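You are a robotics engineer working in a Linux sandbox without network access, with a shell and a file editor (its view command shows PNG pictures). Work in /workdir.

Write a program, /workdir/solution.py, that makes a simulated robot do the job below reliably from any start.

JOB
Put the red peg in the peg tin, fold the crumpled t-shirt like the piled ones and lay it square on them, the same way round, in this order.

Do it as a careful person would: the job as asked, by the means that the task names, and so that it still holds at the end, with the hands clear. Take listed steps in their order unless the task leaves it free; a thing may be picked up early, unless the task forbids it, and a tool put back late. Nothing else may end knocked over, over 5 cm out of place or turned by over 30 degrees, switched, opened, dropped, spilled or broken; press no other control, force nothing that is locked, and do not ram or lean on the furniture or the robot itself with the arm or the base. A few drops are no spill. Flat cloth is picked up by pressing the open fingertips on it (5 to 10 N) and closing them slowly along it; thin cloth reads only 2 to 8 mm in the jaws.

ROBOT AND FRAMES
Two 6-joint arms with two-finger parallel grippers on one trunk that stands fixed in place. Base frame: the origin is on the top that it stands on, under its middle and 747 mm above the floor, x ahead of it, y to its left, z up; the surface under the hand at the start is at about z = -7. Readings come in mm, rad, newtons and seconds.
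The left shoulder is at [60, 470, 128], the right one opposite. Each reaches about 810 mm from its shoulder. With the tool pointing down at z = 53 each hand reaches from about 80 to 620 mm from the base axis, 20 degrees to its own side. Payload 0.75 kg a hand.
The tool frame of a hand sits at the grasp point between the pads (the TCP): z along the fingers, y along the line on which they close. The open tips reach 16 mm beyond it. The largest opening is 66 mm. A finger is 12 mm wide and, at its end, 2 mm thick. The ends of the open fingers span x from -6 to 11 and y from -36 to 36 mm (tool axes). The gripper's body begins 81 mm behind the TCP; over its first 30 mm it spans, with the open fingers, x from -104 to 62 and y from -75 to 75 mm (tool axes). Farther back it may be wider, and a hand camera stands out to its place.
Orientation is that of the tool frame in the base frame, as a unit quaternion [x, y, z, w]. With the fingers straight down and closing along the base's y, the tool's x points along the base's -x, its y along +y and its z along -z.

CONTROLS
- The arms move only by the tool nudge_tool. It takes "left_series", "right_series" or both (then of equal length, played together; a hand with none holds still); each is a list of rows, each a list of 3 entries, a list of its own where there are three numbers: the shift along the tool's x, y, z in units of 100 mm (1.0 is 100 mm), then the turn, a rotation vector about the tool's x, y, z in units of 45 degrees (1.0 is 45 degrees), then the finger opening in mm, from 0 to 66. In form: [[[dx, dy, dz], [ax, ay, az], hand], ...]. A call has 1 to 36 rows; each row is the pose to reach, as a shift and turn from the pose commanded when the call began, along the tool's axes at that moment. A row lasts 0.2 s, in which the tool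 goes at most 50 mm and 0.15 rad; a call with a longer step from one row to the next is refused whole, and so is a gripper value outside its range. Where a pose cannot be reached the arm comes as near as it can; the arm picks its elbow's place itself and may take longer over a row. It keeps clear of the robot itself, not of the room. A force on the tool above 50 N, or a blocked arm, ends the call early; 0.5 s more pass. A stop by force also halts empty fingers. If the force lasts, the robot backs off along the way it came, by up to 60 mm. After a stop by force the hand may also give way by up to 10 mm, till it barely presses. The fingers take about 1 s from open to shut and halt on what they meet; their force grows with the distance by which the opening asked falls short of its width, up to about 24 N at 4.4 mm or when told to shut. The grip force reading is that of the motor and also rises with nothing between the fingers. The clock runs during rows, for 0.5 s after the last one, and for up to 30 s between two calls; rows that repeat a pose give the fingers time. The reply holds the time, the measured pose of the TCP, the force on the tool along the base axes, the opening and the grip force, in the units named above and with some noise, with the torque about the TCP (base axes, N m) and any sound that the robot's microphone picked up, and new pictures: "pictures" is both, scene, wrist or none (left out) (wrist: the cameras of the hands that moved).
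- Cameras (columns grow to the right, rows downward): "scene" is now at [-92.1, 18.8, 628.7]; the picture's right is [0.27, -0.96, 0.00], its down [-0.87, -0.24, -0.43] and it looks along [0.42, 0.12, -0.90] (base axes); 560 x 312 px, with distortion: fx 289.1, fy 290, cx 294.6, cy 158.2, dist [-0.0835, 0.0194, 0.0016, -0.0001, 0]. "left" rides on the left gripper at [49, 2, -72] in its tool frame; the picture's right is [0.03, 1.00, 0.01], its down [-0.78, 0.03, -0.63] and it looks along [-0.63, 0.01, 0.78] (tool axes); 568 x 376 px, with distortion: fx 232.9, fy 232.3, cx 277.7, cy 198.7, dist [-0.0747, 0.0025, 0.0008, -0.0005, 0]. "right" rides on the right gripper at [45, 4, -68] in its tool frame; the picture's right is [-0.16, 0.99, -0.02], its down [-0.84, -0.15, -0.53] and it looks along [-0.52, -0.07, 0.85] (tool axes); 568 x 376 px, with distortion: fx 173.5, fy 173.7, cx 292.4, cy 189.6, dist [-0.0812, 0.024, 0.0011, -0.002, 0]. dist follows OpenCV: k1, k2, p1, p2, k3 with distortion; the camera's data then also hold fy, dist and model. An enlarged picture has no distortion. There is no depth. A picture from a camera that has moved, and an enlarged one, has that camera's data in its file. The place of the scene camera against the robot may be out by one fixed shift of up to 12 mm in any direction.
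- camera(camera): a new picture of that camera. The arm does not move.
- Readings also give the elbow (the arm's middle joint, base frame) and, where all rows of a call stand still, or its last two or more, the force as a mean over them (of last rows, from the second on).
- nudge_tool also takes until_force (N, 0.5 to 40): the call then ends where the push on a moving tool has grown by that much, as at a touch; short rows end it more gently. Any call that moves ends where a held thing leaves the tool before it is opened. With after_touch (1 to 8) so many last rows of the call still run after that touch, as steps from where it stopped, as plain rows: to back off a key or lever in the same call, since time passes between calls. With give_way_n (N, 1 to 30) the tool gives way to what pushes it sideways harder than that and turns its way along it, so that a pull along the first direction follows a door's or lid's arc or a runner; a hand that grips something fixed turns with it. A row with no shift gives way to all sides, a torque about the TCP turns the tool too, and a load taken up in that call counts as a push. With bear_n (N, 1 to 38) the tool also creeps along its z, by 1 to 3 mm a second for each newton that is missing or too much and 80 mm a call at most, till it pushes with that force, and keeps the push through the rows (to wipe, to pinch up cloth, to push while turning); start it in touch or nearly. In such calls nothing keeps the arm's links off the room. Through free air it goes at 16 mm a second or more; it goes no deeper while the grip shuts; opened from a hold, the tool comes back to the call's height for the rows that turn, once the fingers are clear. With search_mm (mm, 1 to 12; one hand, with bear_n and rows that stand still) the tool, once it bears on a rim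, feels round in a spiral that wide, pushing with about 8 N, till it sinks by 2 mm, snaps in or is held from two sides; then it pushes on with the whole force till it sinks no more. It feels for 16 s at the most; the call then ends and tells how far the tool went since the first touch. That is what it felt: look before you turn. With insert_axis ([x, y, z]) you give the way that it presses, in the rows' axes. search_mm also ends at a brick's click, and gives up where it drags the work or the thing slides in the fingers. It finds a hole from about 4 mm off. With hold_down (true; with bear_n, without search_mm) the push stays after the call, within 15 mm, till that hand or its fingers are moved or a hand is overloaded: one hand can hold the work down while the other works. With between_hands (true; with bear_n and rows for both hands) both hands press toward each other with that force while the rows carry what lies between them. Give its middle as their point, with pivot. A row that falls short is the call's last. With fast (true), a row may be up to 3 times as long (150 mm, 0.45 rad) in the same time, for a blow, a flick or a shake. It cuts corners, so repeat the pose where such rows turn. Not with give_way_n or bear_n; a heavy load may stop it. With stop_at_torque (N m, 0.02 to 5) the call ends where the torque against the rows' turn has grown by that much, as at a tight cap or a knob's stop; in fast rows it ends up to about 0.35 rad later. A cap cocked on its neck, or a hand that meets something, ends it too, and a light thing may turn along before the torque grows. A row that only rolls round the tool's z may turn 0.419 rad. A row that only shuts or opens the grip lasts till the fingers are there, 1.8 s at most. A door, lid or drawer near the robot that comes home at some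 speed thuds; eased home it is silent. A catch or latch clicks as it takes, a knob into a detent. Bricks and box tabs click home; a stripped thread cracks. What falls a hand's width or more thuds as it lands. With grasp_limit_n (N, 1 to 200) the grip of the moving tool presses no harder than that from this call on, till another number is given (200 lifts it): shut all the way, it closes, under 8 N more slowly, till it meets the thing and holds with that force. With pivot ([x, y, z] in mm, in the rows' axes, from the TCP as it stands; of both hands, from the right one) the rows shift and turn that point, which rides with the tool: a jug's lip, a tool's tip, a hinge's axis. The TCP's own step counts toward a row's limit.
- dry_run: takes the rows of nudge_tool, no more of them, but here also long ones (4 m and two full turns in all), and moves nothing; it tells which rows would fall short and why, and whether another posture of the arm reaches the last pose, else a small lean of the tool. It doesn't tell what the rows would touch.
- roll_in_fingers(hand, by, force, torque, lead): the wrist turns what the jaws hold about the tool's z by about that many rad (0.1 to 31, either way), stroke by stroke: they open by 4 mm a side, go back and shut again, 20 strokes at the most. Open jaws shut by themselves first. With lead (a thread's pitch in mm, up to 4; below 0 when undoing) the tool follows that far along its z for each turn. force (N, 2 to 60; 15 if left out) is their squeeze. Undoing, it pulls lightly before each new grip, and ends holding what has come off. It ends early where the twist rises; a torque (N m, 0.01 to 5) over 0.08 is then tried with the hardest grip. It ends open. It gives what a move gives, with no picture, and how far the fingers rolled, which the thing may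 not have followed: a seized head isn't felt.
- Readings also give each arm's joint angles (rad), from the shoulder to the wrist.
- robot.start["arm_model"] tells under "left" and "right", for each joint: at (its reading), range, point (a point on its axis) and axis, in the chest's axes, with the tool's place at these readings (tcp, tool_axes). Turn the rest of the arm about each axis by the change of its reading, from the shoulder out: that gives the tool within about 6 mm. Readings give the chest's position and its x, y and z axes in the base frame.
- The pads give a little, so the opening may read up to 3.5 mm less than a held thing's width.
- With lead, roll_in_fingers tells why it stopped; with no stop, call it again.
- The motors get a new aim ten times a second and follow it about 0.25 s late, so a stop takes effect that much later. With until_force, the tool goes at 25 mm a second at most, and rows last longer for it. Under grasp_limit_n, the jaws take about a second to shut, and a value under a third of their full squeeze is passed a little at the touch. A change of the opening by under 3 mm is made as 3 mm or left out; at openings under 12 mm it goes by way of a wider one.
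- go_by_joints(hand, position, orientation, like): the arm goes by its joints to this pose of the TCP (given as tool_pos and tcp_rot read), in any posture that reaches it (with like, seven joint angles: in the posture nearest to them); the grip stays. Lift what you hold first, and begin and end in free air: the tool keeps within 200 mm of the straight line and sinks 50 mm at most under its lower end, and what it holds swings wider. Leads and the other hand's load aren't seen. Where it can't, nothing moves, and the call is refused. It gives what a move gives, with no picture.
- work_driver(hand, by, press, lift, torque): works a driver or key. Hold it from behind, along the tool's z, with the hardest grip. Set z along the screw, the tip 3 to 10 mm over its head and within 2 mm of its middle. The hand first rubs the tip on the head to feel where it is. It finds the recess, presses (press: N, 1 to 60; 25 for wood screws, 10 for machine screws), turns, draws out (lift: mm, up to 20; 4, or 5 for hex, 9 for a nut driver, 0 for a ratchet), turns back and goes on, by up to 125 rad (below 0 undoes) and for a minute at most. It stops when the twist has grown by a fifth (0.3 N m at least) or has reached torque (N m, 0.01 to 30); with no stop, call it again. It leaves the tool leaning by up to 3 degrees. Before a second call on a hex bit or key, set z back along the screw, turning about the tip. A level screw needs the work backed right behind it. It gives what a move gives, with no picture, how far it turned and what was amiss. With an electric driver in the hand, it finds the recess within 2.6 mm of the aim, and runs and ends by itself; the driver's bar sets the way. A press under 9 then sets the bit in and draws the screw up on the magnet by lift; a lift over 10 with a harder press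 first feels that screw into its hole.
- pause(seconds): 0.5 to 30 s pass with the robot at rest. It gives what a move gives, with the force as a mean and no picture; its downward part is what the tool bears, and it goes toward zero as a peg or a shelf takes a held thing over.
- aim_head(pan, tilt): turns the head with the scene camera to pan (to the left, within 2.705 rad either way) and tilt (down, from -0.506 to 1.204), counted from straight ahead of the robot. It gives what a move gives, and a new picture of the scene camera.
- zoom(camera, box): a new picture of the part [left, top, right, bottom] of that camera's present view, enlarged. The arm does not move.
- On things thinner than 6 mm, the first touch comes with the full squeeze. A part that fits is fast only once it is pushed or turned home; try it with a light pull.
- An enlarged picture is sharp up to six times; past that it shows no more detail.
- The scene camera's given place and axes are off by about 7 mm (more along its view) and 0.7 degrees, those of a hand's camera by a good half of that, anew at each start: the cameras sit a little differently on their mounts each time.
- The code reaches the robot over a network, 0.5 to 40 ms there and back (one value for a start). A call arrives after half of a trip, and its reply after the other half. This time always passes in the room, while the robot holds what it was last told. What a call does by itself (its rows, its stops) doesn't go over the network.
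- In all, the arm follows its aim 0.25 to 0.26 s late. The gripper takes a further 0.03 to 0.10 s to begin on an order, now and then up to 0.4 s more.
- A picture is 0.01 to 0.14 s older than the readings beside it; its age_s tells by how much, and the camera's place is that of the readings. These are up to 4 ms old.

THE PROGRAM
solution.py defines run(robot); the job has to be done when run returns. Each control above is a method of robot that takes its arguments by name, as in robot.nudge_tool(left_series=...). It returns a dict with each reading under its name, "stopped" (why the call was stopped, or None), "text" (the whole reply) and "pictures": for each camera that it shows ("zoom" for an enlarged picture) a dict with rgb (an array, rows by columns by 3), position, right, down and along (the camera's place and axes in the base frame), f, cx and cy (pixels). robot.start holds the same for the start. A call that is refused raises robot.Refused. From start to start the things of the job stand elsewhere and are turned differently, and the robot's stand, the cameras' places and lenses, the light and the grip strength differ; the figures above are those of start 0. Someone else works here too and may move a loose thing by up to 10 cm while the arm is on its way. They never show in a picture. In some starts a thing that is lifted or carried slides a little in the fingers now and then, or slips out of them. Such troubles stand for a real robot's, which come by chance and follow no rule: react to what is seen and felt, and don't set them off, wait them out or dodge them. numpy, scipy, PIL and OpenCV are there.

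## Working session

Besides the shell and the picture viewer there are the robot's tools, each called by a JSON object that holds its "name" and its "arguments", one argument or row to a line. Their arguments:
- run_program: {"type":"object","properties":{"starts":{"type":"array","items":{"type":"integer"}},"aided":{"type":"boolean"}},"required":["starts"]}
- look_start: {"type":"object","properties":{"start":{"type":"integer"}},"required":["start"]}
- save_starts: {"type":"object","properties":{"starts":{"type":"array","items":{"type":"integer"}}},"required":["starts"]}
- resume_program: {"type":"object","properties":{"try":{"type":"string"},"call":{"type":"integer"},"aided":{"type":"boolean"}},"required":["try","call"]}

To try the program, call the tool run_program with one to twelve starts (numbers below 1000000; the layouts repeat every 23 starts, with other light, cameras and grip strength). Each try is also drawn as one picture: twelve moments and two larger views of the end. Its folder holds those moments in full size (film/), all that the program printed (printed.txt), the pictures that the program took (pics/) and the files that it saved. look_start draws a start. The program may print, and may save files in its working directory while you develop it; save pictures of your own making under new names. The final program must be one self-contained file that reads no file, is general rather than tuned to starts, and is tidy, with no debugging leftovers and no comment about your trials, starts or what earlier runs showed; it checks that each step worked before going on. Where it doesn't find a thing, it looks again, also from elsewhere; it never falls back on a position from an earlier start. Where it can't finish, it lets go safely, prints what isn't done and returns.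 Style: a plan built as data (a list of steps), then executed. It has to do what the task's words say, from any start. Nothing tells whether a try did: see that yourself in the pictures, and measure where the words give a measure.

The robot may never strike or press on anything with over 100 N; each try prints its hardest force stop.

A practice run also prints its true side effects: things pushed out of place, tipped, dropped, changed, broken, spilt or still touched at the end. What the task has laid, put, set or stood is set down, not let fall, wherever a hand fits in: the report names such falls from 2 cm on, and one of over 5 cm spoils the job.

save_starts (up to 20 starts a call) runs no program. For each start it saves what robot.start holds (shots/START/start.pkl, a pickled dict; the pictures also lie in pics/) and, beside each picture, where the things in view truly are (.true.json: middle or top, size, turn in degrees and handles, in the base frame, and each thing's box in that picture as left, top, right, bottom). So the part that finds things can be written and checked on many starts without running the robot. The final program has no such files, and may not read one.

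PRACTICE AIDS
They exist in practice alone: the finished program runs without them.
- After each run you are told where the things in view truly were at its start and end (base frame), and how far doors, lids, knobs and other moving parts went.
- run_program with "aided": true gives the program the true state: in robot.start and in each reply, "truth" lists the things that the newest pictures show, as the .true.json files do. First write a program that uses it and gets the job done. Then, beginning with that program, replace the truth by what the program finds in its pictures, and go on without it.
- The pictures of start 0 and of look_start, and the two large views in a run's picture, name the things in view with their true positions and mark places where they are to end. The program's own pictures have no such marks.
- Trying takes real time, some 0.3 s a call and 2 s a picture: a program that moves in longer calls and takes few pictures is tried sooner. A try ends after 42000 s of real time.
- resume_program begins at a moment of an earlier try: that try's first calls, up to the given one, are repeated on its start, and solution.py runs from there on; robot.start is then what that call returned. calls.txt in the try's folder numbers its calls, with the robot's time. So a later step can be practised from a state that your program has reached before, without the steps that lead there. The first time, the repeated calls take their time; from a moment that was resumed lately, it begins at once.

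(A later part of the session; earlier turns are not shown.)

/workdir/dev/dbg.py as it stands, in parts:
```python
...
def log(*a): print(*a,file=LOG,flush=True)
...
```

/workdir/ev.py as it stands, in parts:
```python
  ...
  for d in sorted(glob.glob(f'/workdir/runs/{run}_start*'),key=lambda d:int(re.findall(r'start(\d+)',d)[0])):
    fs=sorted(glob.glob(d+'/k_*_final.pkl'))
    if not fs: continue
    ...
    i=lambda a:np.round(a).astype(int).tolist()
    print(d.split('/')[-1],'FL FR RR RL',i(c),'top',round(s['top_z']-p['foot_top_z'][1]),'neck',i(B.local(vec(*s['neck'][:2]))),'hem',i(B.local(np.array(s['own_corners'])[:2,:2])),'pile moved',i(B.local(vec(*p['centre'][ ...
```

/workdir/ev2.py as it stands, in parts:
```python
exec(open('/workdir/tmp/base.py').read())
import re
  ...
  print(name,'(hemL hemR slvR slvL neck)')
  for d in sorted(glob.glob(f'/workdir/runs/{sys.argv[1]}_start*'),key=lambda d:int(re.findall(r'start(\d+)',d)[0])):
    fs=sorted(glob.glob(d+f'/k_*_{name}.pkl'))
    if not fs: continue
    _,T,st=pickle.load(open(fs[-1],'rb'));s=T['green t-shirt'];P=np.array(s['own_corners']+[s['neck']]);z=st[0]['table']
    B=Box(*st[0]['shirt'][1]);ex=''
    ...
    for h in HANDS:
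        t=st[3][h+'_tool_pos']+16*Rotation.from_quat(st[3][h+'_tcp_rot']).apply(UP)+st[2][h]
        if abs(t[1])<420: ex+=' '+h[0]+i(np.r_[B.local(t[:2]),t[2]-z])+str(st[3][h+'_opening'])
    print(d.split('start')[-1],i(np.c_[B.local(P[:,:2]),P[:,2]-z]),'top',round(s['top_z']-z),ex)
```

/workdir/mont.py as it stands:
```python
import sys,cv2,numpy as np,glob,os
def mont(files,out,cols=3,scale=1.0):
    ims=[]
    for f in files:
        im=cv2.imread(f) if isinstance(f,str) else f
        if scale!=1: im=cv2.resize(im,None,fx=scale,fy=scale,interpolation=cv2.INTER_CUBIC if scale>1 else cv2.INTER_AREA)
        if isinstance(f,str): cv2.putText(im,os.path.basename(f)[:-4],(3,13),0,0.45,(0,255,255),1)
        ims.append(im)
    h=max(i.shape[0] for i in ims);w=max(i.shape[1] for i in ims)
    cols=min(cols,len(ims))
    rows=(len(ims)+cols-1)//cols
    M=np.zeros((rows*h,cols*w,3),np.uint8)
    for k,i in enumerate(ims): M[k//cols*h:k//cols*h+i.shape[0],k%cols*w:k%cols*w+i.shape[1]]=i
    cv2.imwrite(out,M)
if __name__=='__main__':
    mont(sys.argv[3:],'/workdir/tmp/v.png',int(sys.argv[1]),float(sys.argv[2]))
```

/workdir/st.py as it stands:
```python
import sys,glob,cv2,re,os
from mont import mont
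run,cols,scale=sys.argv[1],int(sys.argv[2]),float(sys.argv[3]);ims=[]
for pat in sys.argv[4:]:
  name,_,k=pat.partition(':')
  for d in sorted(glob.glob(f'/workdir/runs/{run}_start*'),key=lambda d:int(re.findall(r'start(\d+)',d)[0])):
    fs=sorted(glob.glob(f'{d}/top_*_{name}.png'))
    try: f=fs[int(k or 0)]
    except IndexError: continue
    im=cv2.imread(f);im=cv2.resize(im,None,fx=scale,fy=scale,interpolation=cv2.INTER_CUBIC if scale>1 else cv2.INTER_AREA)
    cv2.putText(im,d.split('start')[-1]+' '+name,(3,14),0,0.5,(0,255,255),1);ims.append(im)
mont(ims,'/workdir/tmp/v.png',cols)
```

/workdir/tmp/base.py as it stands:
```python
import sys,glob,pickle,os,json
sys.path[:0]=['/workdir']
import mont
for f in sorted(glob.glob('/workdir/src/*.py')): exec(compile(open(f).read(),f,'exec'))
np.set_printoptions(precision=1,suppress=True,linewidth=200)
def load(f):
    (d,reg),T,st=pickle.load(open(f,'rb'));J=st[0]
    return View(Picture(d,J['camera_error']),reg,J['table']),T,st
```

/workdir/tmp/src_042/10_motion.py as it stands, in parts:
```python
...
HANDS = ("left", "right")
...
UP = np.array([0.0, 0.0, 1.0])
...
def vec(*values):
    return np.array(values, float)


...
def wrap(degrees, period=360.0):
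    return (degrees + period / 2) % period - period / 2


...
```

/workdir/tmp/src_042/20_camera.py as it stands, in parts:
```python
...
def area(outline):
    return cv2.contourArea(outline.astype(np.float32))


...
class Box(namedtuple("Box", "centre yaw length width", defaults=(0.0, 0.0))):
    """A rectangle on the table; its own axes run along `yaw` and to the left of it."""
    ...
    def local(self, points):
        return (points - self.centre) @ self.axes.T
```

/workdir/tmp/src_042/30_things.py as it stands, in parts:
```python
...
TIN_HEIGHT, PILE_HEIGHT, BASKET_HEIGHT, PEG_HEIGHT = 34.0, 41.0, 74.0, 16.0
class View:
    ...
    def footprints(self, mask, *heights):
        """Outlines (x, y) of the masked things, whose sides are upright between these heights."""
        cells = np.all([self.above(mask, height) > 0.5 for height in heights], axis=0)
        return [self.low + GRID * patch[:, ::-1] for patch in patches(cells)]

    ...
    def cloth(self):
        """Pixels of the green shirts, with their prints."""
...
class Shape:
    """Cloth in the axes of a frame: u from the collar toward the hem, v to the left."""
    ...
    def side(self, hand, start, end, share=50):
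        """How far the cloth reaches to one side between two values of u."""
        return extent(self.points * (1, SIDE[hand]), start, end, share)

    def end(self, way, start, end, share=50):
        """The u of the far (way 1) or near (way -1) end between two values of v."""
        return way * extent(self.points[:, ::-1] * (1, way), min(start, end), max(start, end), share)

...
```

View /workdir/tmp/v1.png

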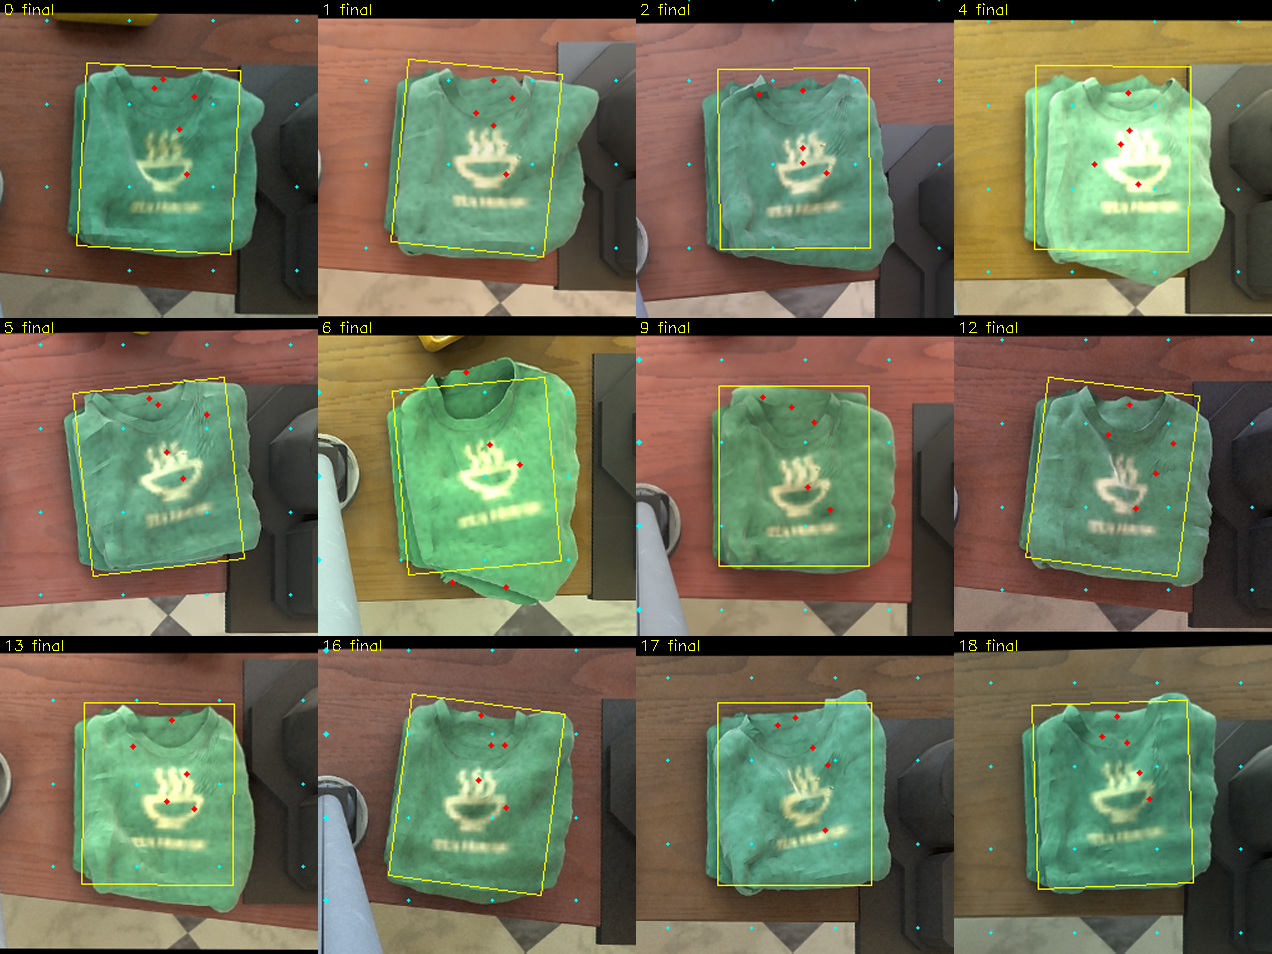

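View /workdir/tmp/v.png

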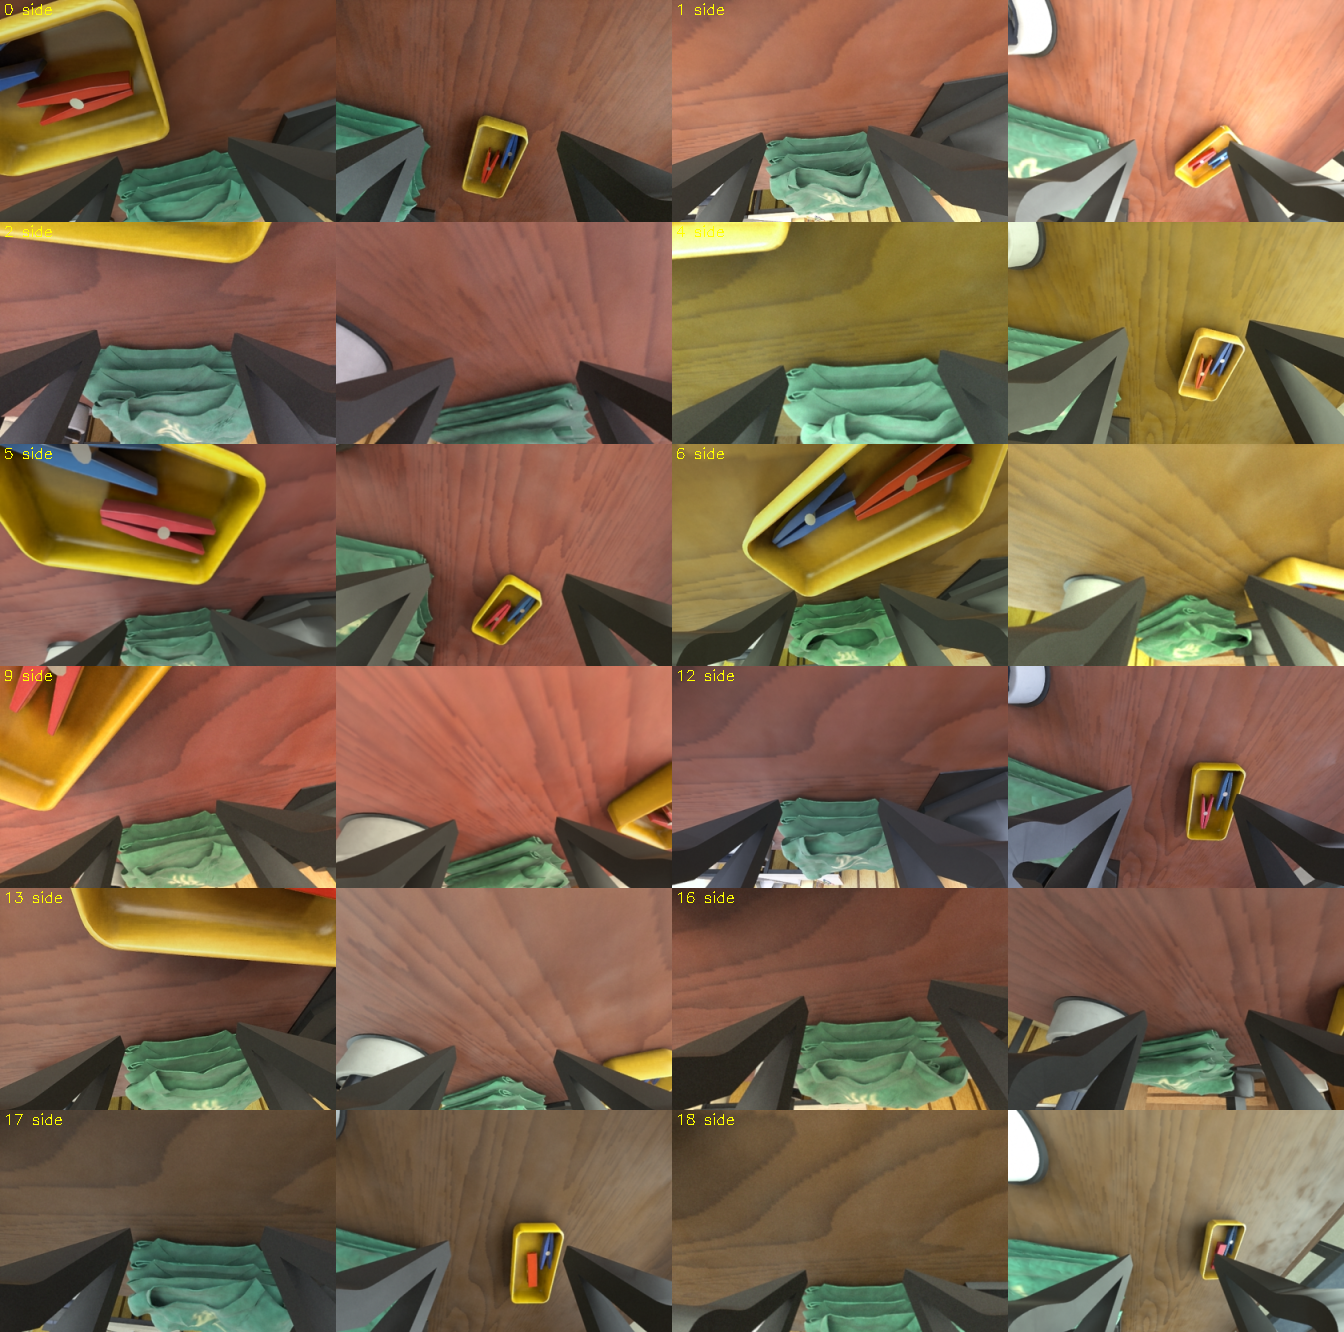

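```bash
cd /workdir && cat > ev3.py <<'E'
exec(open('/workdir/tmp/base.py').read())
import re
i=lambda a:str(np.round(a).astype(int).tolist()).replace(' ','')
for d in sorted(glob.glob(f'/workdir/runs/{sys.argv[1]}_start*'),key=lambda d:int(re.findall(r'start(\d+)',d)[0])):
    L=open(d+'/log.txt').read();sides=re.findall(r'^side (.*)',L,re.M)
    print(d.split('start')[-1],'pinch',[' '.join(re.findall(r' o([\d.]+)',l)) for l in L.split('\n') if 'pinch>grip' in l],'short',max([0]+[int(x) for x in re.findall(r'short left (\d+)',L)]),re.findall('TROUBLE.*',L))
    for k,f in enumerate(sorted(glob.glob(d+'/k_*_laid.pkl'))):
        _,T,st=pickle.load(open(f,'rb'));s=T['green t-shirt'];B=Box(*st[0]['pile'][1]);B=B._replace(yaw=wrap(B.yaw,180));z=st[0]['table']+41;ex=''
        c=B.local(np.array(s['corners'])[:,:2]);c=np.array([c[np.argmax(c@k)] for k in((1,1),(1,-1),(-1,-1),(-1,1))])
        for h in HANDS:
            t=st[3][h+'_tool_pos']+16*Rotation.from_quat(st[3][h+'_tcp_rot']).apply(UP)+st[2][h];ex+=' '+h[0]+i(np.r_[B.local(t[:2]),t[2]-z])+str(st[3][h+'_opening'])
        print('   ',sides[k] if k<len(sides) else '',i(c),'neck',i(B.local(vec(*s['neck'][:2]))),ex)
E
python3 ev3.py 042; python3 ev2.py 042 hemhang halfhang lay_on_pile | cut -c1-170; python3 st.py 042 6 0.55 fold_in_half:0 lay_on_pile:0
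```

```text
0 pinch ['3.8', '4.3', '4.3 4.8', '6.7 3.6', '6.7 6.7'] short 0 []
    -60 [[97,80],[100,-67],[-97,-81],[-108,78]] neck [96,2]  l[54,70,20]4.8 r[-89,64,29]5.0
    -80 [[101,74],[71,-126],[-88,-118],[-108,77]] neck [95,2]  l[54,70,20]4.6 r[-88,64,28]4.8
1 pinch ['3.8', '4.5', '3.4 3.8', '6.7 7.0', '6.7 4.9'] short 15 []
    -90 [[82,70],[78,-122],[-107,-120],[-117,77]] neck [94,-11]  l[62,65,19]6.1 r[-90,71,25]4.1
    -70 [[81,70],[79,-121],[-76,-120],[-117,76]] neck [93,-10]  l[61,65,21]4.9 r[-90,71,26]4.0
2 pinch ['2.2', '4.5', '2.6 1.9', '8.0 4.8', '6.4 4.8'] short 0 []
    -60 [[84,75],[93,-73],[-117,-102],[-116,77]] neck [81,-8]  l[59,69,19]4.8 r[-95,60,28]4.5
    -80 [[83,75],[87,-84],[-121,-106],[-118,73]] neck [81,-8]  l[58,69,20]4.5 r[-95,60,28]4.2
4 pinch ['3.6', '4.7', '3.2 3.2', '4.3 4.7', '4.7 5.0'] short 20 []
    -90 [[73,80],[64,-116],[-107,-116],[-128,71]] neck [81,-14]  l[50,67,17]4.0 r[-91,65,29]4.7
    -70 [[78,73],[61,-114],[-117,-105],[-128,70]] neck [78,-16]  l[50,66,16]4.0 r[-91,66,30]4.3
5 pinch ['4.2', '3.4', '3.4 3.4', '5.9 6.7', '7.1 4.0'] short 5 []
    -60 [[100,65],[88,-113],[-83,-102],[-109,62]] neck [94,4]  l[59,65,18]5.7 r[-87,64,27]3.8
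    -80 [[100,65],[84,-121],[-79,-124],[-109,62]] neck [94,5]  l[59,66,19]4.2 r[-87,64,28]3.6
6 pinch ['3.0', '5.5', '6.3 2.2', '3.3 6.7', '5.5 3.0'] short 0 []
    -90 [[96,77],[91,-120],[-145,-92],[-101,69]] neck [121,-3]  l[67,68,26]3.3 r[-88,63,28]2.2
    -70 [[95,80],[100,-117],[-154,-78],[-127,43]] neck [124,6]  l[66,71,24]3.3 r[-87,62,27]2.2
9 pinch ['2.3', '6.2', '1.6 4.7', '3.9 3.5', '6.6 3.5'] short 0 []
    -75 [[102,72],[97,-89],[-102,-112],[-108,76]] neck [83,4]  l[57,68,17]4.7 r[-90,65,31]3.1
12 pinch ['2.4', '5.6', '3.8 6.3', '4.9 6.6', '5.9 8.0'] short 20 []
    -90 [[74,75],[80,-109],[-119,-122],[-122,72]] neck [88,-7]  l[58,65,20]4.9 r[-97,63,30]6.3
13 pinch ['2.6', '4.3', '3.0 3.3', '3.0 5.3', '5.0 5.9'] short 0 []
    -75 [[80,79],[81,-100],[-128,-107],[-122,71]] neck [89,-12]  l[63,66,22]4.6 r[-94,63,29]5.0
16 pinch ['3.0', '6.3', '3.9 4.2', '6.6 2.1', '4.8 6.0'] short 0 []
    -75 [[83,82],[87,-95],[-95,-108],[-121,88]] neck [93,5]  l[57,67,18]4.5 r[-93,68,24]4.8
17 pinch ['2.2', '3.0', '1.1 2.6', '3.3 4.1', '6.3 4.8'] short 30 []
    -90 [[90,77],[108,-74],[-98,-106],[-116,64]] neck [90,1]  l[61,70,17]4.4 r[-88,69,19]4.4
18 pinch ['2.3', '4.0', '3.6 3.0', '5.6 6.9', '6.3 6.3'] short 5 []
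    -75 [[77,78],[85,-123],[-104,-102],[-115,77]] neck [94,-8]  l[59,65,19]5.0 r[-88,69,16]5.3
hemhang (hemL hemR slvR slvL neck)
0 [[167,114,463],[176,-102,460],[187,-171,133],[206,128,117],[158,-12,56]] top 482  l[175,114,474]3.6 r[175,-114,477]4.3
1 [[169,112,479],[193,-107,461],[185,-206,138],[193,181,147],[175,18,64]] top 492  l[177,112,473]3.2 r[178,-120,480]3.4
2 [[172,121,463],[166,-119,468],[91,-171,123],[200,162,110],[170,-19,50]] top 481  l[173,124,475]2.6 r[175,-126,477]1.9
4 [[175,124,471],[166,-119,474],[125,-216,158],[177,202,149],[184,-10,68]] top 493  l[174,119,474]3.2 r[176,-123,480]2.9
5 [[163,122,490],[175,-127,475],[184,-147,120],[187,147,142],[187,28,64]] top 503  l[177,117,478]2.9 r[177,-119,476]3.1
6 [[180,114,466],[166,-99,456],[214,-206,149],[204,221,158],[165,2,55]] top 485  l[178,110,476]4.4 r[177,-114,479]1.9
9 [[184,106,440],[166,-129,477],[182,-169,122],[210,135,97],[171,-29,50]] top 479  l[175,119,473]1.6 r[178,-126,474]2.0
12 [[176,115,476],[166,-123,473],[116,-209,164],[192,167,146],[188,-6,72]] top 492  l[173,117,472]3.5 r[174,-119,474]4.9
13 [[177,122,469],[169,-126,483],[186,-150,127],[218,163,120],[165,-20,56]] top 486  l[175,126,476]3.0 r[176,-122,478]3.0
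16 [[185,125,463],[164,-120,484],[211,-180,144],[203,189,135],[149,-22,63]] top 491  l[179,120,473]3.6 r[173,-123,476]3.9
17 [[185,118,466],[160,-142,474],[173,-184,136],[173,177,112],[190,-30,63]] top 482  l[177,122,474]0.7 r[171,-134,483]1.9
18 [[135,115,471],[117,-121,474],[97,-223,166],[100,210,148],[121,-28,69]] top 489  l[133,116,474]3.6 r[127,-125,479]2.6
halfhang (hemL hemR slvR slvL neck)
0 [[210,133,68],[211,-116,55],[284,-165,125],[287,169,134],[270,3,59]] top 268  l[253,131,253]3.4 r[235,-130,249]3.6
1 [[219,153,77],[213,-125,59],[237,-203,120],[301,182,133],[267,-3,51]] top 268  l[251,127,252]3.4 r[236,-134,249]3.1
2 [[232,132,48],[212,-143,73],[236,-151,120],[221,170,121],[268,-21,68]] top 265  l[250,131,253]2.9 r[232,-130,249]3.8
4 [[194,137,72],[216,-133,66],[269,-198,131],[244,221,137],[265,2,62]] top 263  l[249,130,254]4.0 r[232,-125,247]4.3
5 [[208,136,58],[216,-127,51],[224,-161,121],[266,139,136],[280,7,67]] top 273  l[251,129,252]3.4 r[235,-130,247]2.9
6 [[198,142,73],[219,-84,68],[262,-223,132],[236,220,133],[276,12,47]] top 267  l[255,128,253]3.3 r[237,-131,249]2.2
9 [[232,103,39],[227,-150,54],[289,-167,133],[237,172,136],[277,2,67]] top 265  l[255,129,252]3.5 r[234,-129,247]3.1
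12 [[203,146,69],[210,-121,59],[258,-225,139],[227,171,127],[273,0,52]] top 268  l[249,132,253]4.5 r[229,-127,243]3.1
13 [[254,147,62],[225,-133,62],[229,-181,106],[236,170,107],[278,-5,43]] top 260  l[251,131,251]3.0 r[234,-128,243]3.0
16 [[210,146,57],[206,-74,78],[227,-183,121],[223,173,124],[292,-3,57]] top 265  l[255,126,252]3.3 r[235,-129,255]2.1
17 [[229,134,54],[217,-126,72],[303,-183,163],[227,171,139],[275,-17,69]] top 266  l[256,130,253]3.0 r[232,-128,257]4.1
18 [[219,145,70],[210,-130,77],[230,-184,136],[243,216,141],[270,-13,62]] top 271  l[249,129,253]3.3 r[234,-129,259]3.0
lay_on_pile (hemL hemR slvR slvL neck)
0 [[187,145,2],[184,-160,2],[112,-233,9],[137,174,35],[204,-6,7]] top 35 
1 [[181,157,1],[173,-130,1],[120,-189,1],[120,232,2],[220,-1,5]] top 37 
2 [[213,115,1],[150,-156,1],[122,-144,5],[112,158,0],[206,-25,4]] top 43 
4 [[158,154,4],[187,-134,6],[140,-214,9],[132,213,3],[216,2,12]] top 42 
5 [[197,152,2],[196,-131,2],[124,-153,1],[127,132,23],[199,7,7]] top 34 
6 [[186,169,2],[171,-95,7],[132,-226,4],[110,206,2],[233,5,10]] top 36 
9 [[229,101,1],[197,-160,1],[109,-221,9],[103,169,1],[213,-5,15]] top 37 
12 [[153,148,0],[145,-118,4],[109,-207,3],[89,173,0],[211,1,5]] top 35 
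13 [[193,132,4],[165,-145,1],[121,-179,0],[117,158,0],[231,-10,1]] top 34 
16 [[199,153,2],[168,-91,5],[109,-172,2],[105,186,2],[234,2,9]] top 38 
17 [[210,141,0],[180,-132,0],[101,-207,-1],[87,166,-1],[216,0,5]] top 32 
18 [[196,144,1],[153,-114,1],[108,-162,1],[100,187,1],[222,-2,5]] top 32 
```

View /workdir/tmp/v.png

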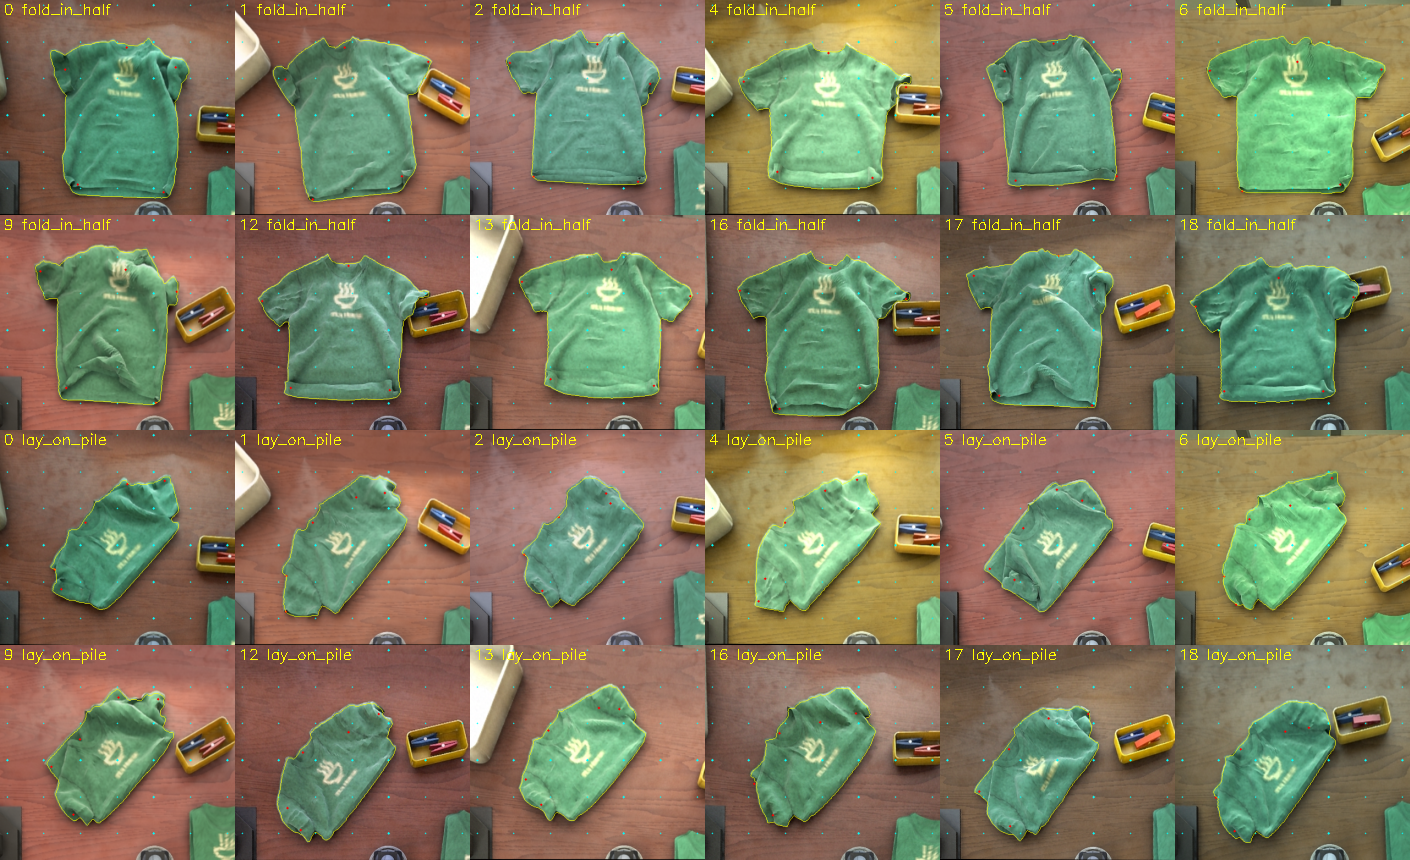

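```bash
cd /workdir && cat > ev4.py <<'E'
import re,glob,sys
for run in sys.argv[1:]:
 for d in sorted(glob.glob(f'/workdir/runs/{run}_start*'),key=lambda d:int(re.findall(r'start(\d+)',d)[0])):
    L=[l for l in open(d+'/log.txt') if l.startswith('#')];out=[]
    P=[{h:(int(p.split()[2]),float(o),int(f.split()[2])) for h,p,o,f in re.findall(r' ([lr])\[([^\]]*)\] o([\d.]+) F\[([^\]]*)\]',l)} for l in L]
    for i,l in enumerate(L):
        if 'pinch>' in l and 'pinch>' not in L[i+1] and len(P[i])==2 and 'hover' not in l:
            s=''
            for h in 'lr':
                b=[P[j][h] for j in range(i-1,i-8,-1) if 'bear' in L[j] and h in P[j]][0]
                s+=f' {h}(z{b[0]} F{b[2]}>{P[i][h][2]} {P[i][h][1]}>{P[i+1].get(h,(0,0))[1]})'
            out.append(s)
    print(d.split('start')[-1],'|'.join(out))
E
python3 ev4.py 041 042
```

```text
0  l(z-5 F10>7 4.1>3.8) r(z2 F8>7 1.9>1.9)| l(z-5 F11>8 3.6>3.4) r(z-1 F8>6 2.2>2.2)| l(z-4 F9>6 7.4>6.5) r(z0 F8>5 6.5>6.2)
1  l(z1 F10>7 4.1>3.8) r(z1 F11>7 4.9>4.3)| l(z2 F10>6 3.1>3.1) r(z3 F10>8 7.7>3.4)| l(z5 F8>7 7.6>7.0) r(z7 F8>9 5.2>5.2)
2  l(z2 F10>7 3.2>2.9) r(z1 F9>9 4.2>3.8)| l(z3 F10>8 4.5>4.2) r(z0 F10>10 3.8>3.8)| l(z6 F9>7 4.8>4.5) r(z1 F8>8 4.2>3.8)
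4  l(z-4 F9>6 4.7>4.3) r(z-3 F10>8 2.9>2.5)| l(z-3 F7>5 3.2>3.2) r(z-4 F9>8 3.6>3.2)| l(z-5 F10>8 6.5>5.8) r(z0 F10>7 6.8>6.5)
5  l(z-6 F11>6 2.3>2.1) r(z-2 F8>5 4.6>4.2)| l(z-6 F9>8 3.1>3.1) r(z-4 F9>9 3.6>3.6)| l(z-5 F9>8 7.1>6.5) r(z3 F7>7 4.8>4.6)Traceback (most recent call last):
  File "/workdir/ev4.py", line 7, in <module>
    if 'pinch>' in l and 'pinch>' not in L[i+1] and len(P[i])==2 and 'hover' not in l:
                                         ~^^^^^
IndexError: list index out of range
```

```bash
cd /workdir && sed -i 's/in enumerate(L):/in enumerate(L[:-1]):/' ev4.py && python3 ev4.py 042; python3 - <<'E'
import cv2,glob,sys
sys.path.insert(0,'/workdir')
from mont import mont
ims=[]
for s in (0,2,5,1):
  for n in ('over','down','laid'):
    for f in sorted(glob.glob(f'/workdir/runs/042_start{s}/top_*_{n}.png')):
        im=cv2.resize(cv2.imread(f),None,fx=.9,fy=.9);cv2.putText(im,f'{s} {n}',(3,14),0,0.5,(0,255,255),1);ims.append(im)
mont(ims,'/workdir/tmp/v.png',6)
E
```

```text
0  l(z-5 F10>8 4.3>3.6) r(z-4 F8>6 4.8>4.3)| l(z-5 F10>9 6.7>3.4) r(z-1 F8>7 3.6>3.6)| l(z-5 F11>8 6.7>5.3) r(z-1 F8>8 6.7>6.0)
1  l(z0 F9>10 3.4>3.2) r(z1 F9>7 3.8>3.6)| l(z1 F8>6 6.7>3.4) r(z3 F8>8 7.0>3.1)| l(z4 F7>5 6.7>6.3) r(z7 F8>5 4.9>4.3)
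2  l(z2 F11>6 2.6>2.6) r(z-2 F9>9 1.9>1.9)| l(z3 F7>8 8.0>2.9) r(z1 F10>8 4.8>3.8)| l(z4 F8>7 6.4>5.1) r(z0 F7>8 4.8>4.5)
4  l(z-6 F10>10 3.2>3.2) r(z-5 F10>8 3.2>2.9)| l(z-3 F10>6 4.3>4.0) r(z-4 F10>9 4.7>4.3)| l(z-2 F6>8 4.7>4.3) r(z1 F8>8 5.0>5.0)
5  l(z-7 F10>7 3.4>2.9) r(z-3 F7>7 3.4>3.1)| l(z-6 F13>8 5.9>3.4) r(z-3 F8>7 6.7>2.9)| l(z-6 F10>7 7.1>5.9) r(z1 F8>7 4.0>4.0)
6  l(z-2 F9>9 6.3>4.4) r(z1 F9>7 2.2>1.9)| l(z-1 F8>6 3.3>3.3) r(z5 F9>7 6.7>2.2)| l(z0 F10>7 5.5>3.3) r(z7 F8>6 3.0>2.2)
9  l(z1 F9>7 1.6>1.6) r(z1 F8>7 4.7>2.0)| l(z3 F10>7 3.9>3.5) r(z1 F9>12 3.5>3.1)| l(z3 F9>8 6.6>4.7) r(z2 F8>7 3.5>3.1)
12  l(z2 F11>10 3.8>3.5) r(z1 F8>6 6.3>4.9)| l(z3 F9>6 4.9>4.5) r(z1 F9>9 6.6>3.1)| l(z6 F9>6 5.9>5.2) r(z3 F8>6 8.0>6.6)
13  l(z2 F9>7 3.0>3.0) r(z0 F10>9 3.3>3.0)| l(z4 F8>5 3.0>3.0) r(z1 F8>9 5.3>3.0)| l(z7 F7>7 5.0>4.6) r(z1 F8>8 5.9>5.0)
16  l(z1 F10>7 3.9>3.6) r(z1 F8>7 4.2>3.9)| l(z2 F9>7 6.6>3.3) r(z6 F9>5 2.1>2.1)| l(z1 F11>7 4.8>4.5) r(z7 F7>6 6.0>4.8)
17  l(z1 F10>8 1.1>0.7) r(z3 F10>5 2.6>1.9)| l(z3 F9>5 3.3>3.0) r(z0 F9>6 4.1>4.1)| l(z5 F7>8 6.3>4.4) r(z5 F10>8 4.8>4.4)
18  l(z-6 F11>6 3.6>3.6) r(z-2 F10>8 3.0>2.6)| l(z-5 F8>3 5.6>3.3) r(z-6 F9>5 6.9>3.0)| l(z-2 F5>5 6.3>5.0) r(z-3 F8>8 6.3>5.6)
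```

View /workdir/tmp/v.png

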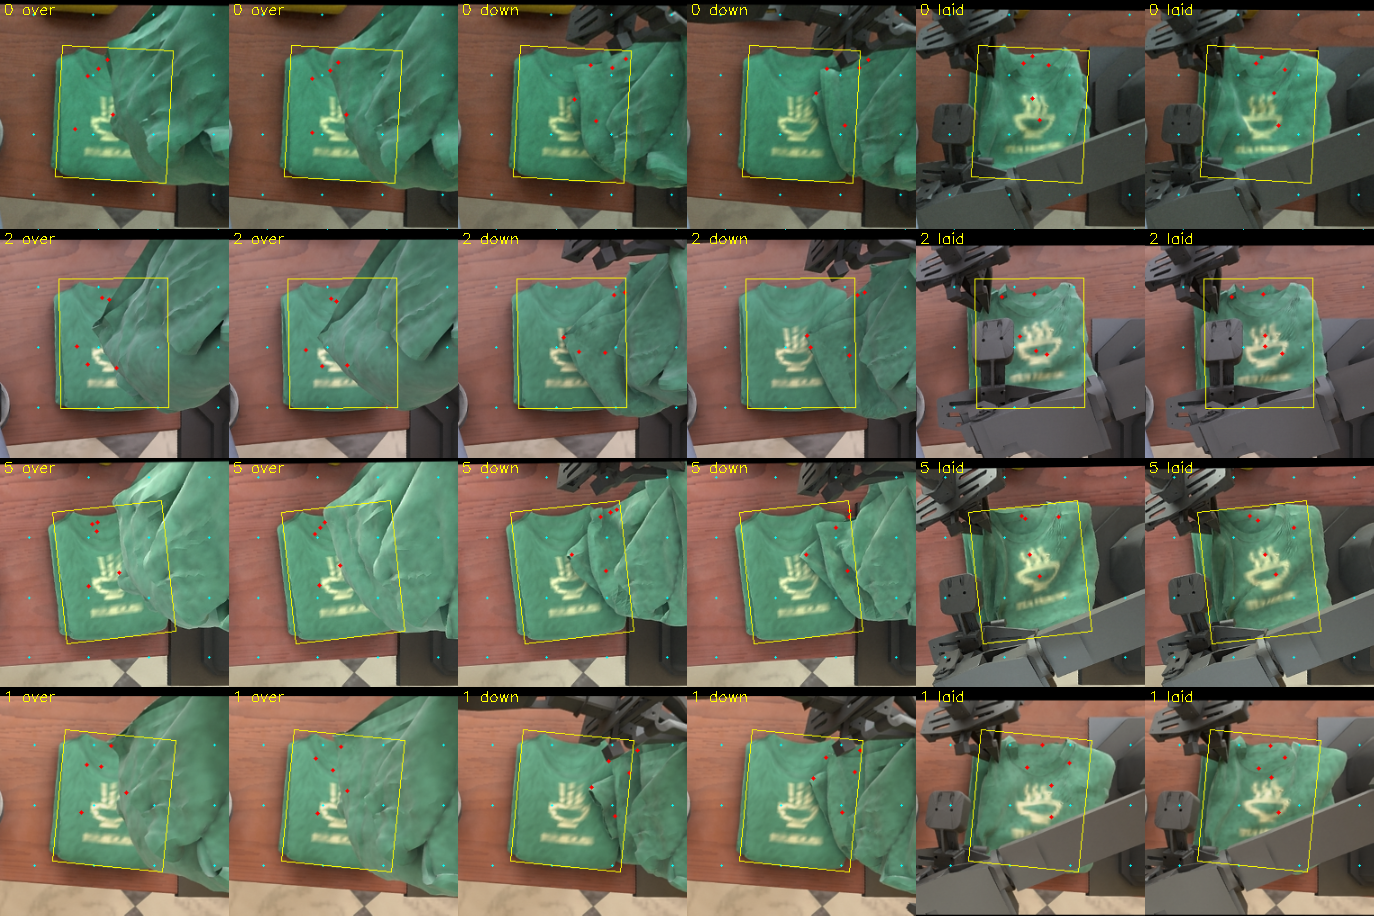

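```bash
cd /workdir && cat > tmp/t6.py <<'E'
exec(open('/workdir/tmp/base.py').read())
for s in (0,1,6,16,9,13):
  o=[]
  for n in ('lay_by_hem','halfhang','lay_on_pile','laid'):
    _,T,st=pickle.load(open(sorted(glob.glob(f'runs/042_start{s}/k_*_{n}.pkl'))[0],'rb'))
    o+=[np.degrees((st[1][h][1].inv()*Rotation.from_quat(st[3][h+'_tcp_rot'])).as_rotvec()) for h in HANDS]
  print(s,*o,st[2])
E
python3 tmp/t6.py; grep -n "" runs/042_start6/calls.txt | sed -n 84,90p | cut -c1-600; grep -A9 "^places" runs/042_start6/log.txt | cut -c1-250
```

```text
0 [0.7 0.2 0.7] [-1.   0.9 -0.1] [0.3 0.  0.9] [-0.8 -0.1  0.2] [ 0.6 -0.   0. ] [-1.   0.  -0.3] [-1.8 -0.  -0.1] [-0.5 -0.8  1. ] {'left': array([0.6, 0.1, 0. ]), 'right': array([-2.1, -0.2,  0. ])}
1 [0.9 0.1 0.4] [-1.7  0.4  0.4] [ 0.4 -0.2  0.7] [-0.2  0.2  0.5] [0.7 0.2 0.2] [-2.  -0.4  0.3] [-1.6 -0.1 -0.3] [-1.4 -0.9  1.7] {'left': array([-2.7, -0.1,  0. ]), 'right': array([1.6, 0.4, 0. ])}
6 [ 0.1 -0.2  1.1] [-0.6  0.4  0. ] [-0.3 -0.2  0.9] [-1.1  0.2 -0.3] [ 0.1 -0.1  0.2] [-0.6 -0.4 -0.2] [-0.6 -1.2  0.7] [ 0.3 -1.5  1. ] {'left': array([ 1.1, -0.4,  0. ]), 'right': array([-4.1,  0.4,  0. ])}
16 [ 0.5 -0.   0.6] [-2.2 -0.4 -0.2] [ 0.1 -0.1  0.9] [ 0.1 -0.1  0.1] [ 0.3 -0.   0.1] [-1.9 -1.2 -0.1] [-1.9  0.7  0.4] [-1.7 -1.3  0.6] {'left': array([ 4.3, -0.5,  0. ]), 'right': array([-8.4,  0.6,  0. ])}
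9 [-0.1 -0.1  0.3] [-1.1  0.7  0.1] [-0.4 -0.   0. ] [-1.2 -0.3  0.2] [-0.1  0.1  0.2] [-1.2  0.2 -0.4] [-2.2  0.  -0.2] [-0.8 -0.8 -0.4] {'left': array([1.1, 1.2, 0. ]), 'right': array([-0.5, -1.2,  0. ])}
13 [ 1.3 -0.1  0.2] [-0.5  0.2  0.1] [ 0.5 -0.3  0.6] [-1.6  0.1 -0.2] [ 1.1 -0.3 -0. ] [-0.6 -0.3 -0.1] [-1.3 -0.3  0.3] [ 0.3 -1.2  1. ] {'left': array([-0.6, -0.7,  0. ]), 'right': array([0.3, 1. , 0. ])}
84:84 131.0 s zoom
85:85 134.2 s nudge_tool
86:86 135.0 s nudge_tool
87:87 136.9 s nudge_tool
88:88 138.9 s nudge_tool
89:89 144.4 s nudge_tool
90:90 148.6 s nudge_tool
places {'left': np.float64(58.33896929189207), 'right': np.float64(-93.33896929189207)} Box(centre=array([314.4, 125.6]), yaw=np.float64(50.9798903122295), length=np.float64(226.67793858378414), width=0.0)
#99 t=164.6 pinch>hover l[283 236  19] o44.4 F[ 3 -1  4] r[182 116  19] o44.0 F[1 3 4] 
#100 t=165.4 pinch>hover l[274 234   6] o44.4 F[ 2 -1  3] r[182 116   8] o44.0 F[2 2 5] 
#101 t=167.8 pinch>bear l[275 232   0] o43.7 F[ 2  0 10] 
#102 t=169.8 pinch>bear r[182 117   7] o44.0 F[ 0 -4  8] 
#103 t=175.3 pinch>grip l[274 232   0] o5.5 F[ 3 -2  7] r[179 120   6] o3.0 F[0 4 6] 
#104 t=182.0 carry>guide l[  54 -154  361] o3.3 F[ 0 -1 -4] r[-100 -187  380] o2.2 F[ 9 -5 -9] 
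   shirt over [[-159, -177, 163], [-149, -152, 73], [10, -206, 66], [-15, -137, 247], [104, -155, 299]] 0.18 390.0
#106 t=184.6 carry>guide l[  66 -278  212] o3.3 F[-1 -3  3] r[ -87 -309  221] o2.2 F[-4  5  4] 
   shirt down [[-148, -242, 33], [-125, -170, 8], [26, -217, 43], [15, -273, 92], [124, -288, 159]] 0.25 229.0
```

```bash
cd /workdir && cat > ev5.py <<'E'
exec(open('/workdir/tmp/base.py').read())
import re
i=lambda a:str(np.round(np.nan_to_num(a)).astype(int).tolist()).replace(' ','')
for d in sorted(glob.glob(f'/workdir/runs/{sys.argv[1]}_start*'),key=lambda d:int(re.findall(r'start(\d+)',d)[0])):
    L=open(d+'/log.txt').read();sides=re.findall(r'^side (.*)',L,re.M)+['fin']*3
    for k,f in enumerate(sorted(glob.glob(d+'/k_*_laid.pkl')+glob.glob(d+'/k_*_final.pkl'))):
        v,T,st=load(f);B=Box(*st[0]['pile'][1]);B=B._replace(yaw=wrap(B.yaw,180))
        sh=Shape([o for o in v.footprints(v.cloth(),PILE_HEIGHT+17) if area(o)>1500],B)
        print(d.split('start')[-1],sides[k],'R',i([sh.side('right',u,u+25) for u in range(75,-101,-25)]),*(['rear',i([sh.end(-1,a,a+25) for a in range(50,-101,-25)]),'front',i([sh.end(1,a,a+25) for a in range(50,-101,-25)]),'y',round(B.centre[1])] if 'final' in f else []))
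E
python3 ev5.py 042; python3 ev2.py 042 over | cut -c1-170
```

```text
0 -60 R [78,94,95,104,105,99,45,-15]
0 -80 R [111,125,115,119,123,102,39,-15]
0 fin R [109,125,114,119,122,122,122,117] rear [-108,-111,-113,-115,-115,-110,-108] front [102,99,98,97,103,105,100] y -235
1 -90 R [131,137,133,127,91,42,-17,-47]
1 -70 R [140,136,121,126,91,42,-5,-47]
1 fin R [140,137,124,127,133,133,130,119] rear [-121,-119,-119,-118,-116,-114,-112] front [101,99,95,100,101,101,101] y -233
2 -60 R [77,90,91,96,95,104,95,71]
2 -80 R [84,96,103,106,107,113,95,75]
2 fin R [84,96,103,106,106,113,119,119] rear [-116,-118,-124,-127,-129,-132,-134] front [90,95,86,95,90,97,84] y -226
4 -90 R [96,116,118,118,127,99,29,-19]
4 -70 R [83,111,118,119,121,99,27,-11]
4 fin R [89,116,121,119,120,129,138,134] rear [-125,-126,-133,-140,-149,-147,-132] front [99,93,89,94,98,91,85] y -249
5 -60 R [113,115,117,118,115,107,105,57]
5 -80 R [113,115,115,115,118,113,116,57]
5 fin R [116,115,115,113,113,113,117,112] rear [-108,-109,-109,-109,-107,-103,-101] front [107,103,102,101,109,109,103] y -242
6 -90 R [119,126,126,130,133,125,121,114]
6 -70 R [126,126,123,123,121,115,107,109]
6 fin R [125,126,123,123,121,115,109,111] rear [-106,-123,-139,-148,-158,-157,-143] front [110,123,129,132,137,132,121] y -190
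9 -75 R [88,116,120,120,118,120,120,95]
9 fin R [86,116,120,120,118,120,116,112] rear [-109,-110,-110,-114,-114,-114,-106] front [107,108,107,104,102,101,90] y -187
12 -90 R [98,113,115,117,114,71,14,6]
12 fin R [99,114,115,117,119,125,124,121] rear [-117,-117,-119,-120,-119,-117,-117] front [97,100,90,96,99,104,96] y -232
13 -75 R [86,98,107,110,114,115,68,14]
13 fin R [86,96,107,110,115,117,116,111] rear [-119,-121,-126,-130,-131,-133,-138] front [100,105,93,95,98,102,87] y -227
16 -75 R [105,104,109,113,115,111,107,73]
16 fin R [106,106,111,114,117,113,113,109] rear [-121,-124,-125,-128,-125,-117,-106] front [107,97,98,94,102,107,111] y -181
17 -90 R [104,110,109,110,109,102,36,-12]
17 fin R [106,110,110,110,109,114,115,115] rear [-118,-114,-114,-114,-112,-109,-106] front [98,98,98,100,113,122,119] y -252
18 -75 R [130,128,127,128,125,120,62,-5]
18 fin R [128,127,126,126,127,120,119,117] rear [-116,-114,-113,-113,-115,-114,-110] front [99,105,101,99,103,117,119] y -246
over (hemL hemR slvR slvL neck)
0 [[71,26,263],[55,55,97],[-1,-5,29],[-33,50,211],[85,13,267]] top 361  l[48,29,316]4.8 r[-101,12,340]4.8
1 [[50,22,266],[66,52,106],[17,-5,18],[-25,40,206],[89,12,257]] top 349  l[60,28,320]6.1 r[-98,12,334]4.1
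2 [[74,19,282],[-11,61,71],[-37,-7,18],[-37,36,200],[70,10,233]] top 361  l[57,30,315]4.8 r[-103,9,340]4.2
4 [[24,42,245],[-21,99,103],[-23,18,16],[-43,53,223],[68,24,241]] top 354  l[39,27,314]4.0 r[-103,13,342]4.3
5 [[78,30,257],[68,40,107],[11,4,30],[-17,41,222],[85,22,278]] top 349  l[55,29,319]5.7 r[-99,12,338]3.8
6 [[-157,34,119],[-144,65,25],[16,0,28],[-9,49,204],[109,22,263]] top 349  l[56,33,320]3.3 r[-101,17,339]2.2
9 [[91,34,280],[41,33,82],[-36,-22,36],[-48,55,210],[76,15,258]] top 359  l[58,28,325]4.7 r[-95,8,347]3.1
12 [[42,13,275],[59,41,114],[9,-31,33],[-31,42,217],[91,8,266]] top 359  l[62,32,327]5.2 r[-101,6,342]6.6
13 [[56,21,289],[23,56,105],[-12,0,25],[-21,47,212],[91,22,257]] top 362  l[63,35,336]4.6 r[-107,10,343]5.0
16 [[54,35,246],[46,59,110],[5,-2,26],[-21,64,205],[87,21,268]] top 346  l[52,29,326]4.5 r[-98,8,332]4.8
17 [[74,22,262],[44,41,80],[8,-39,11],[-72,36,196],[80,0,247]] top 340  l[62,31,312]4.4 r[-103,1,330]4.4
18 [[59,19,254],[38,52,89],[-12,-38,12],[-31,35,198],[81,10,243]] top 341  l[52,26,316]5.0 r[-104,6,329]5.6
```

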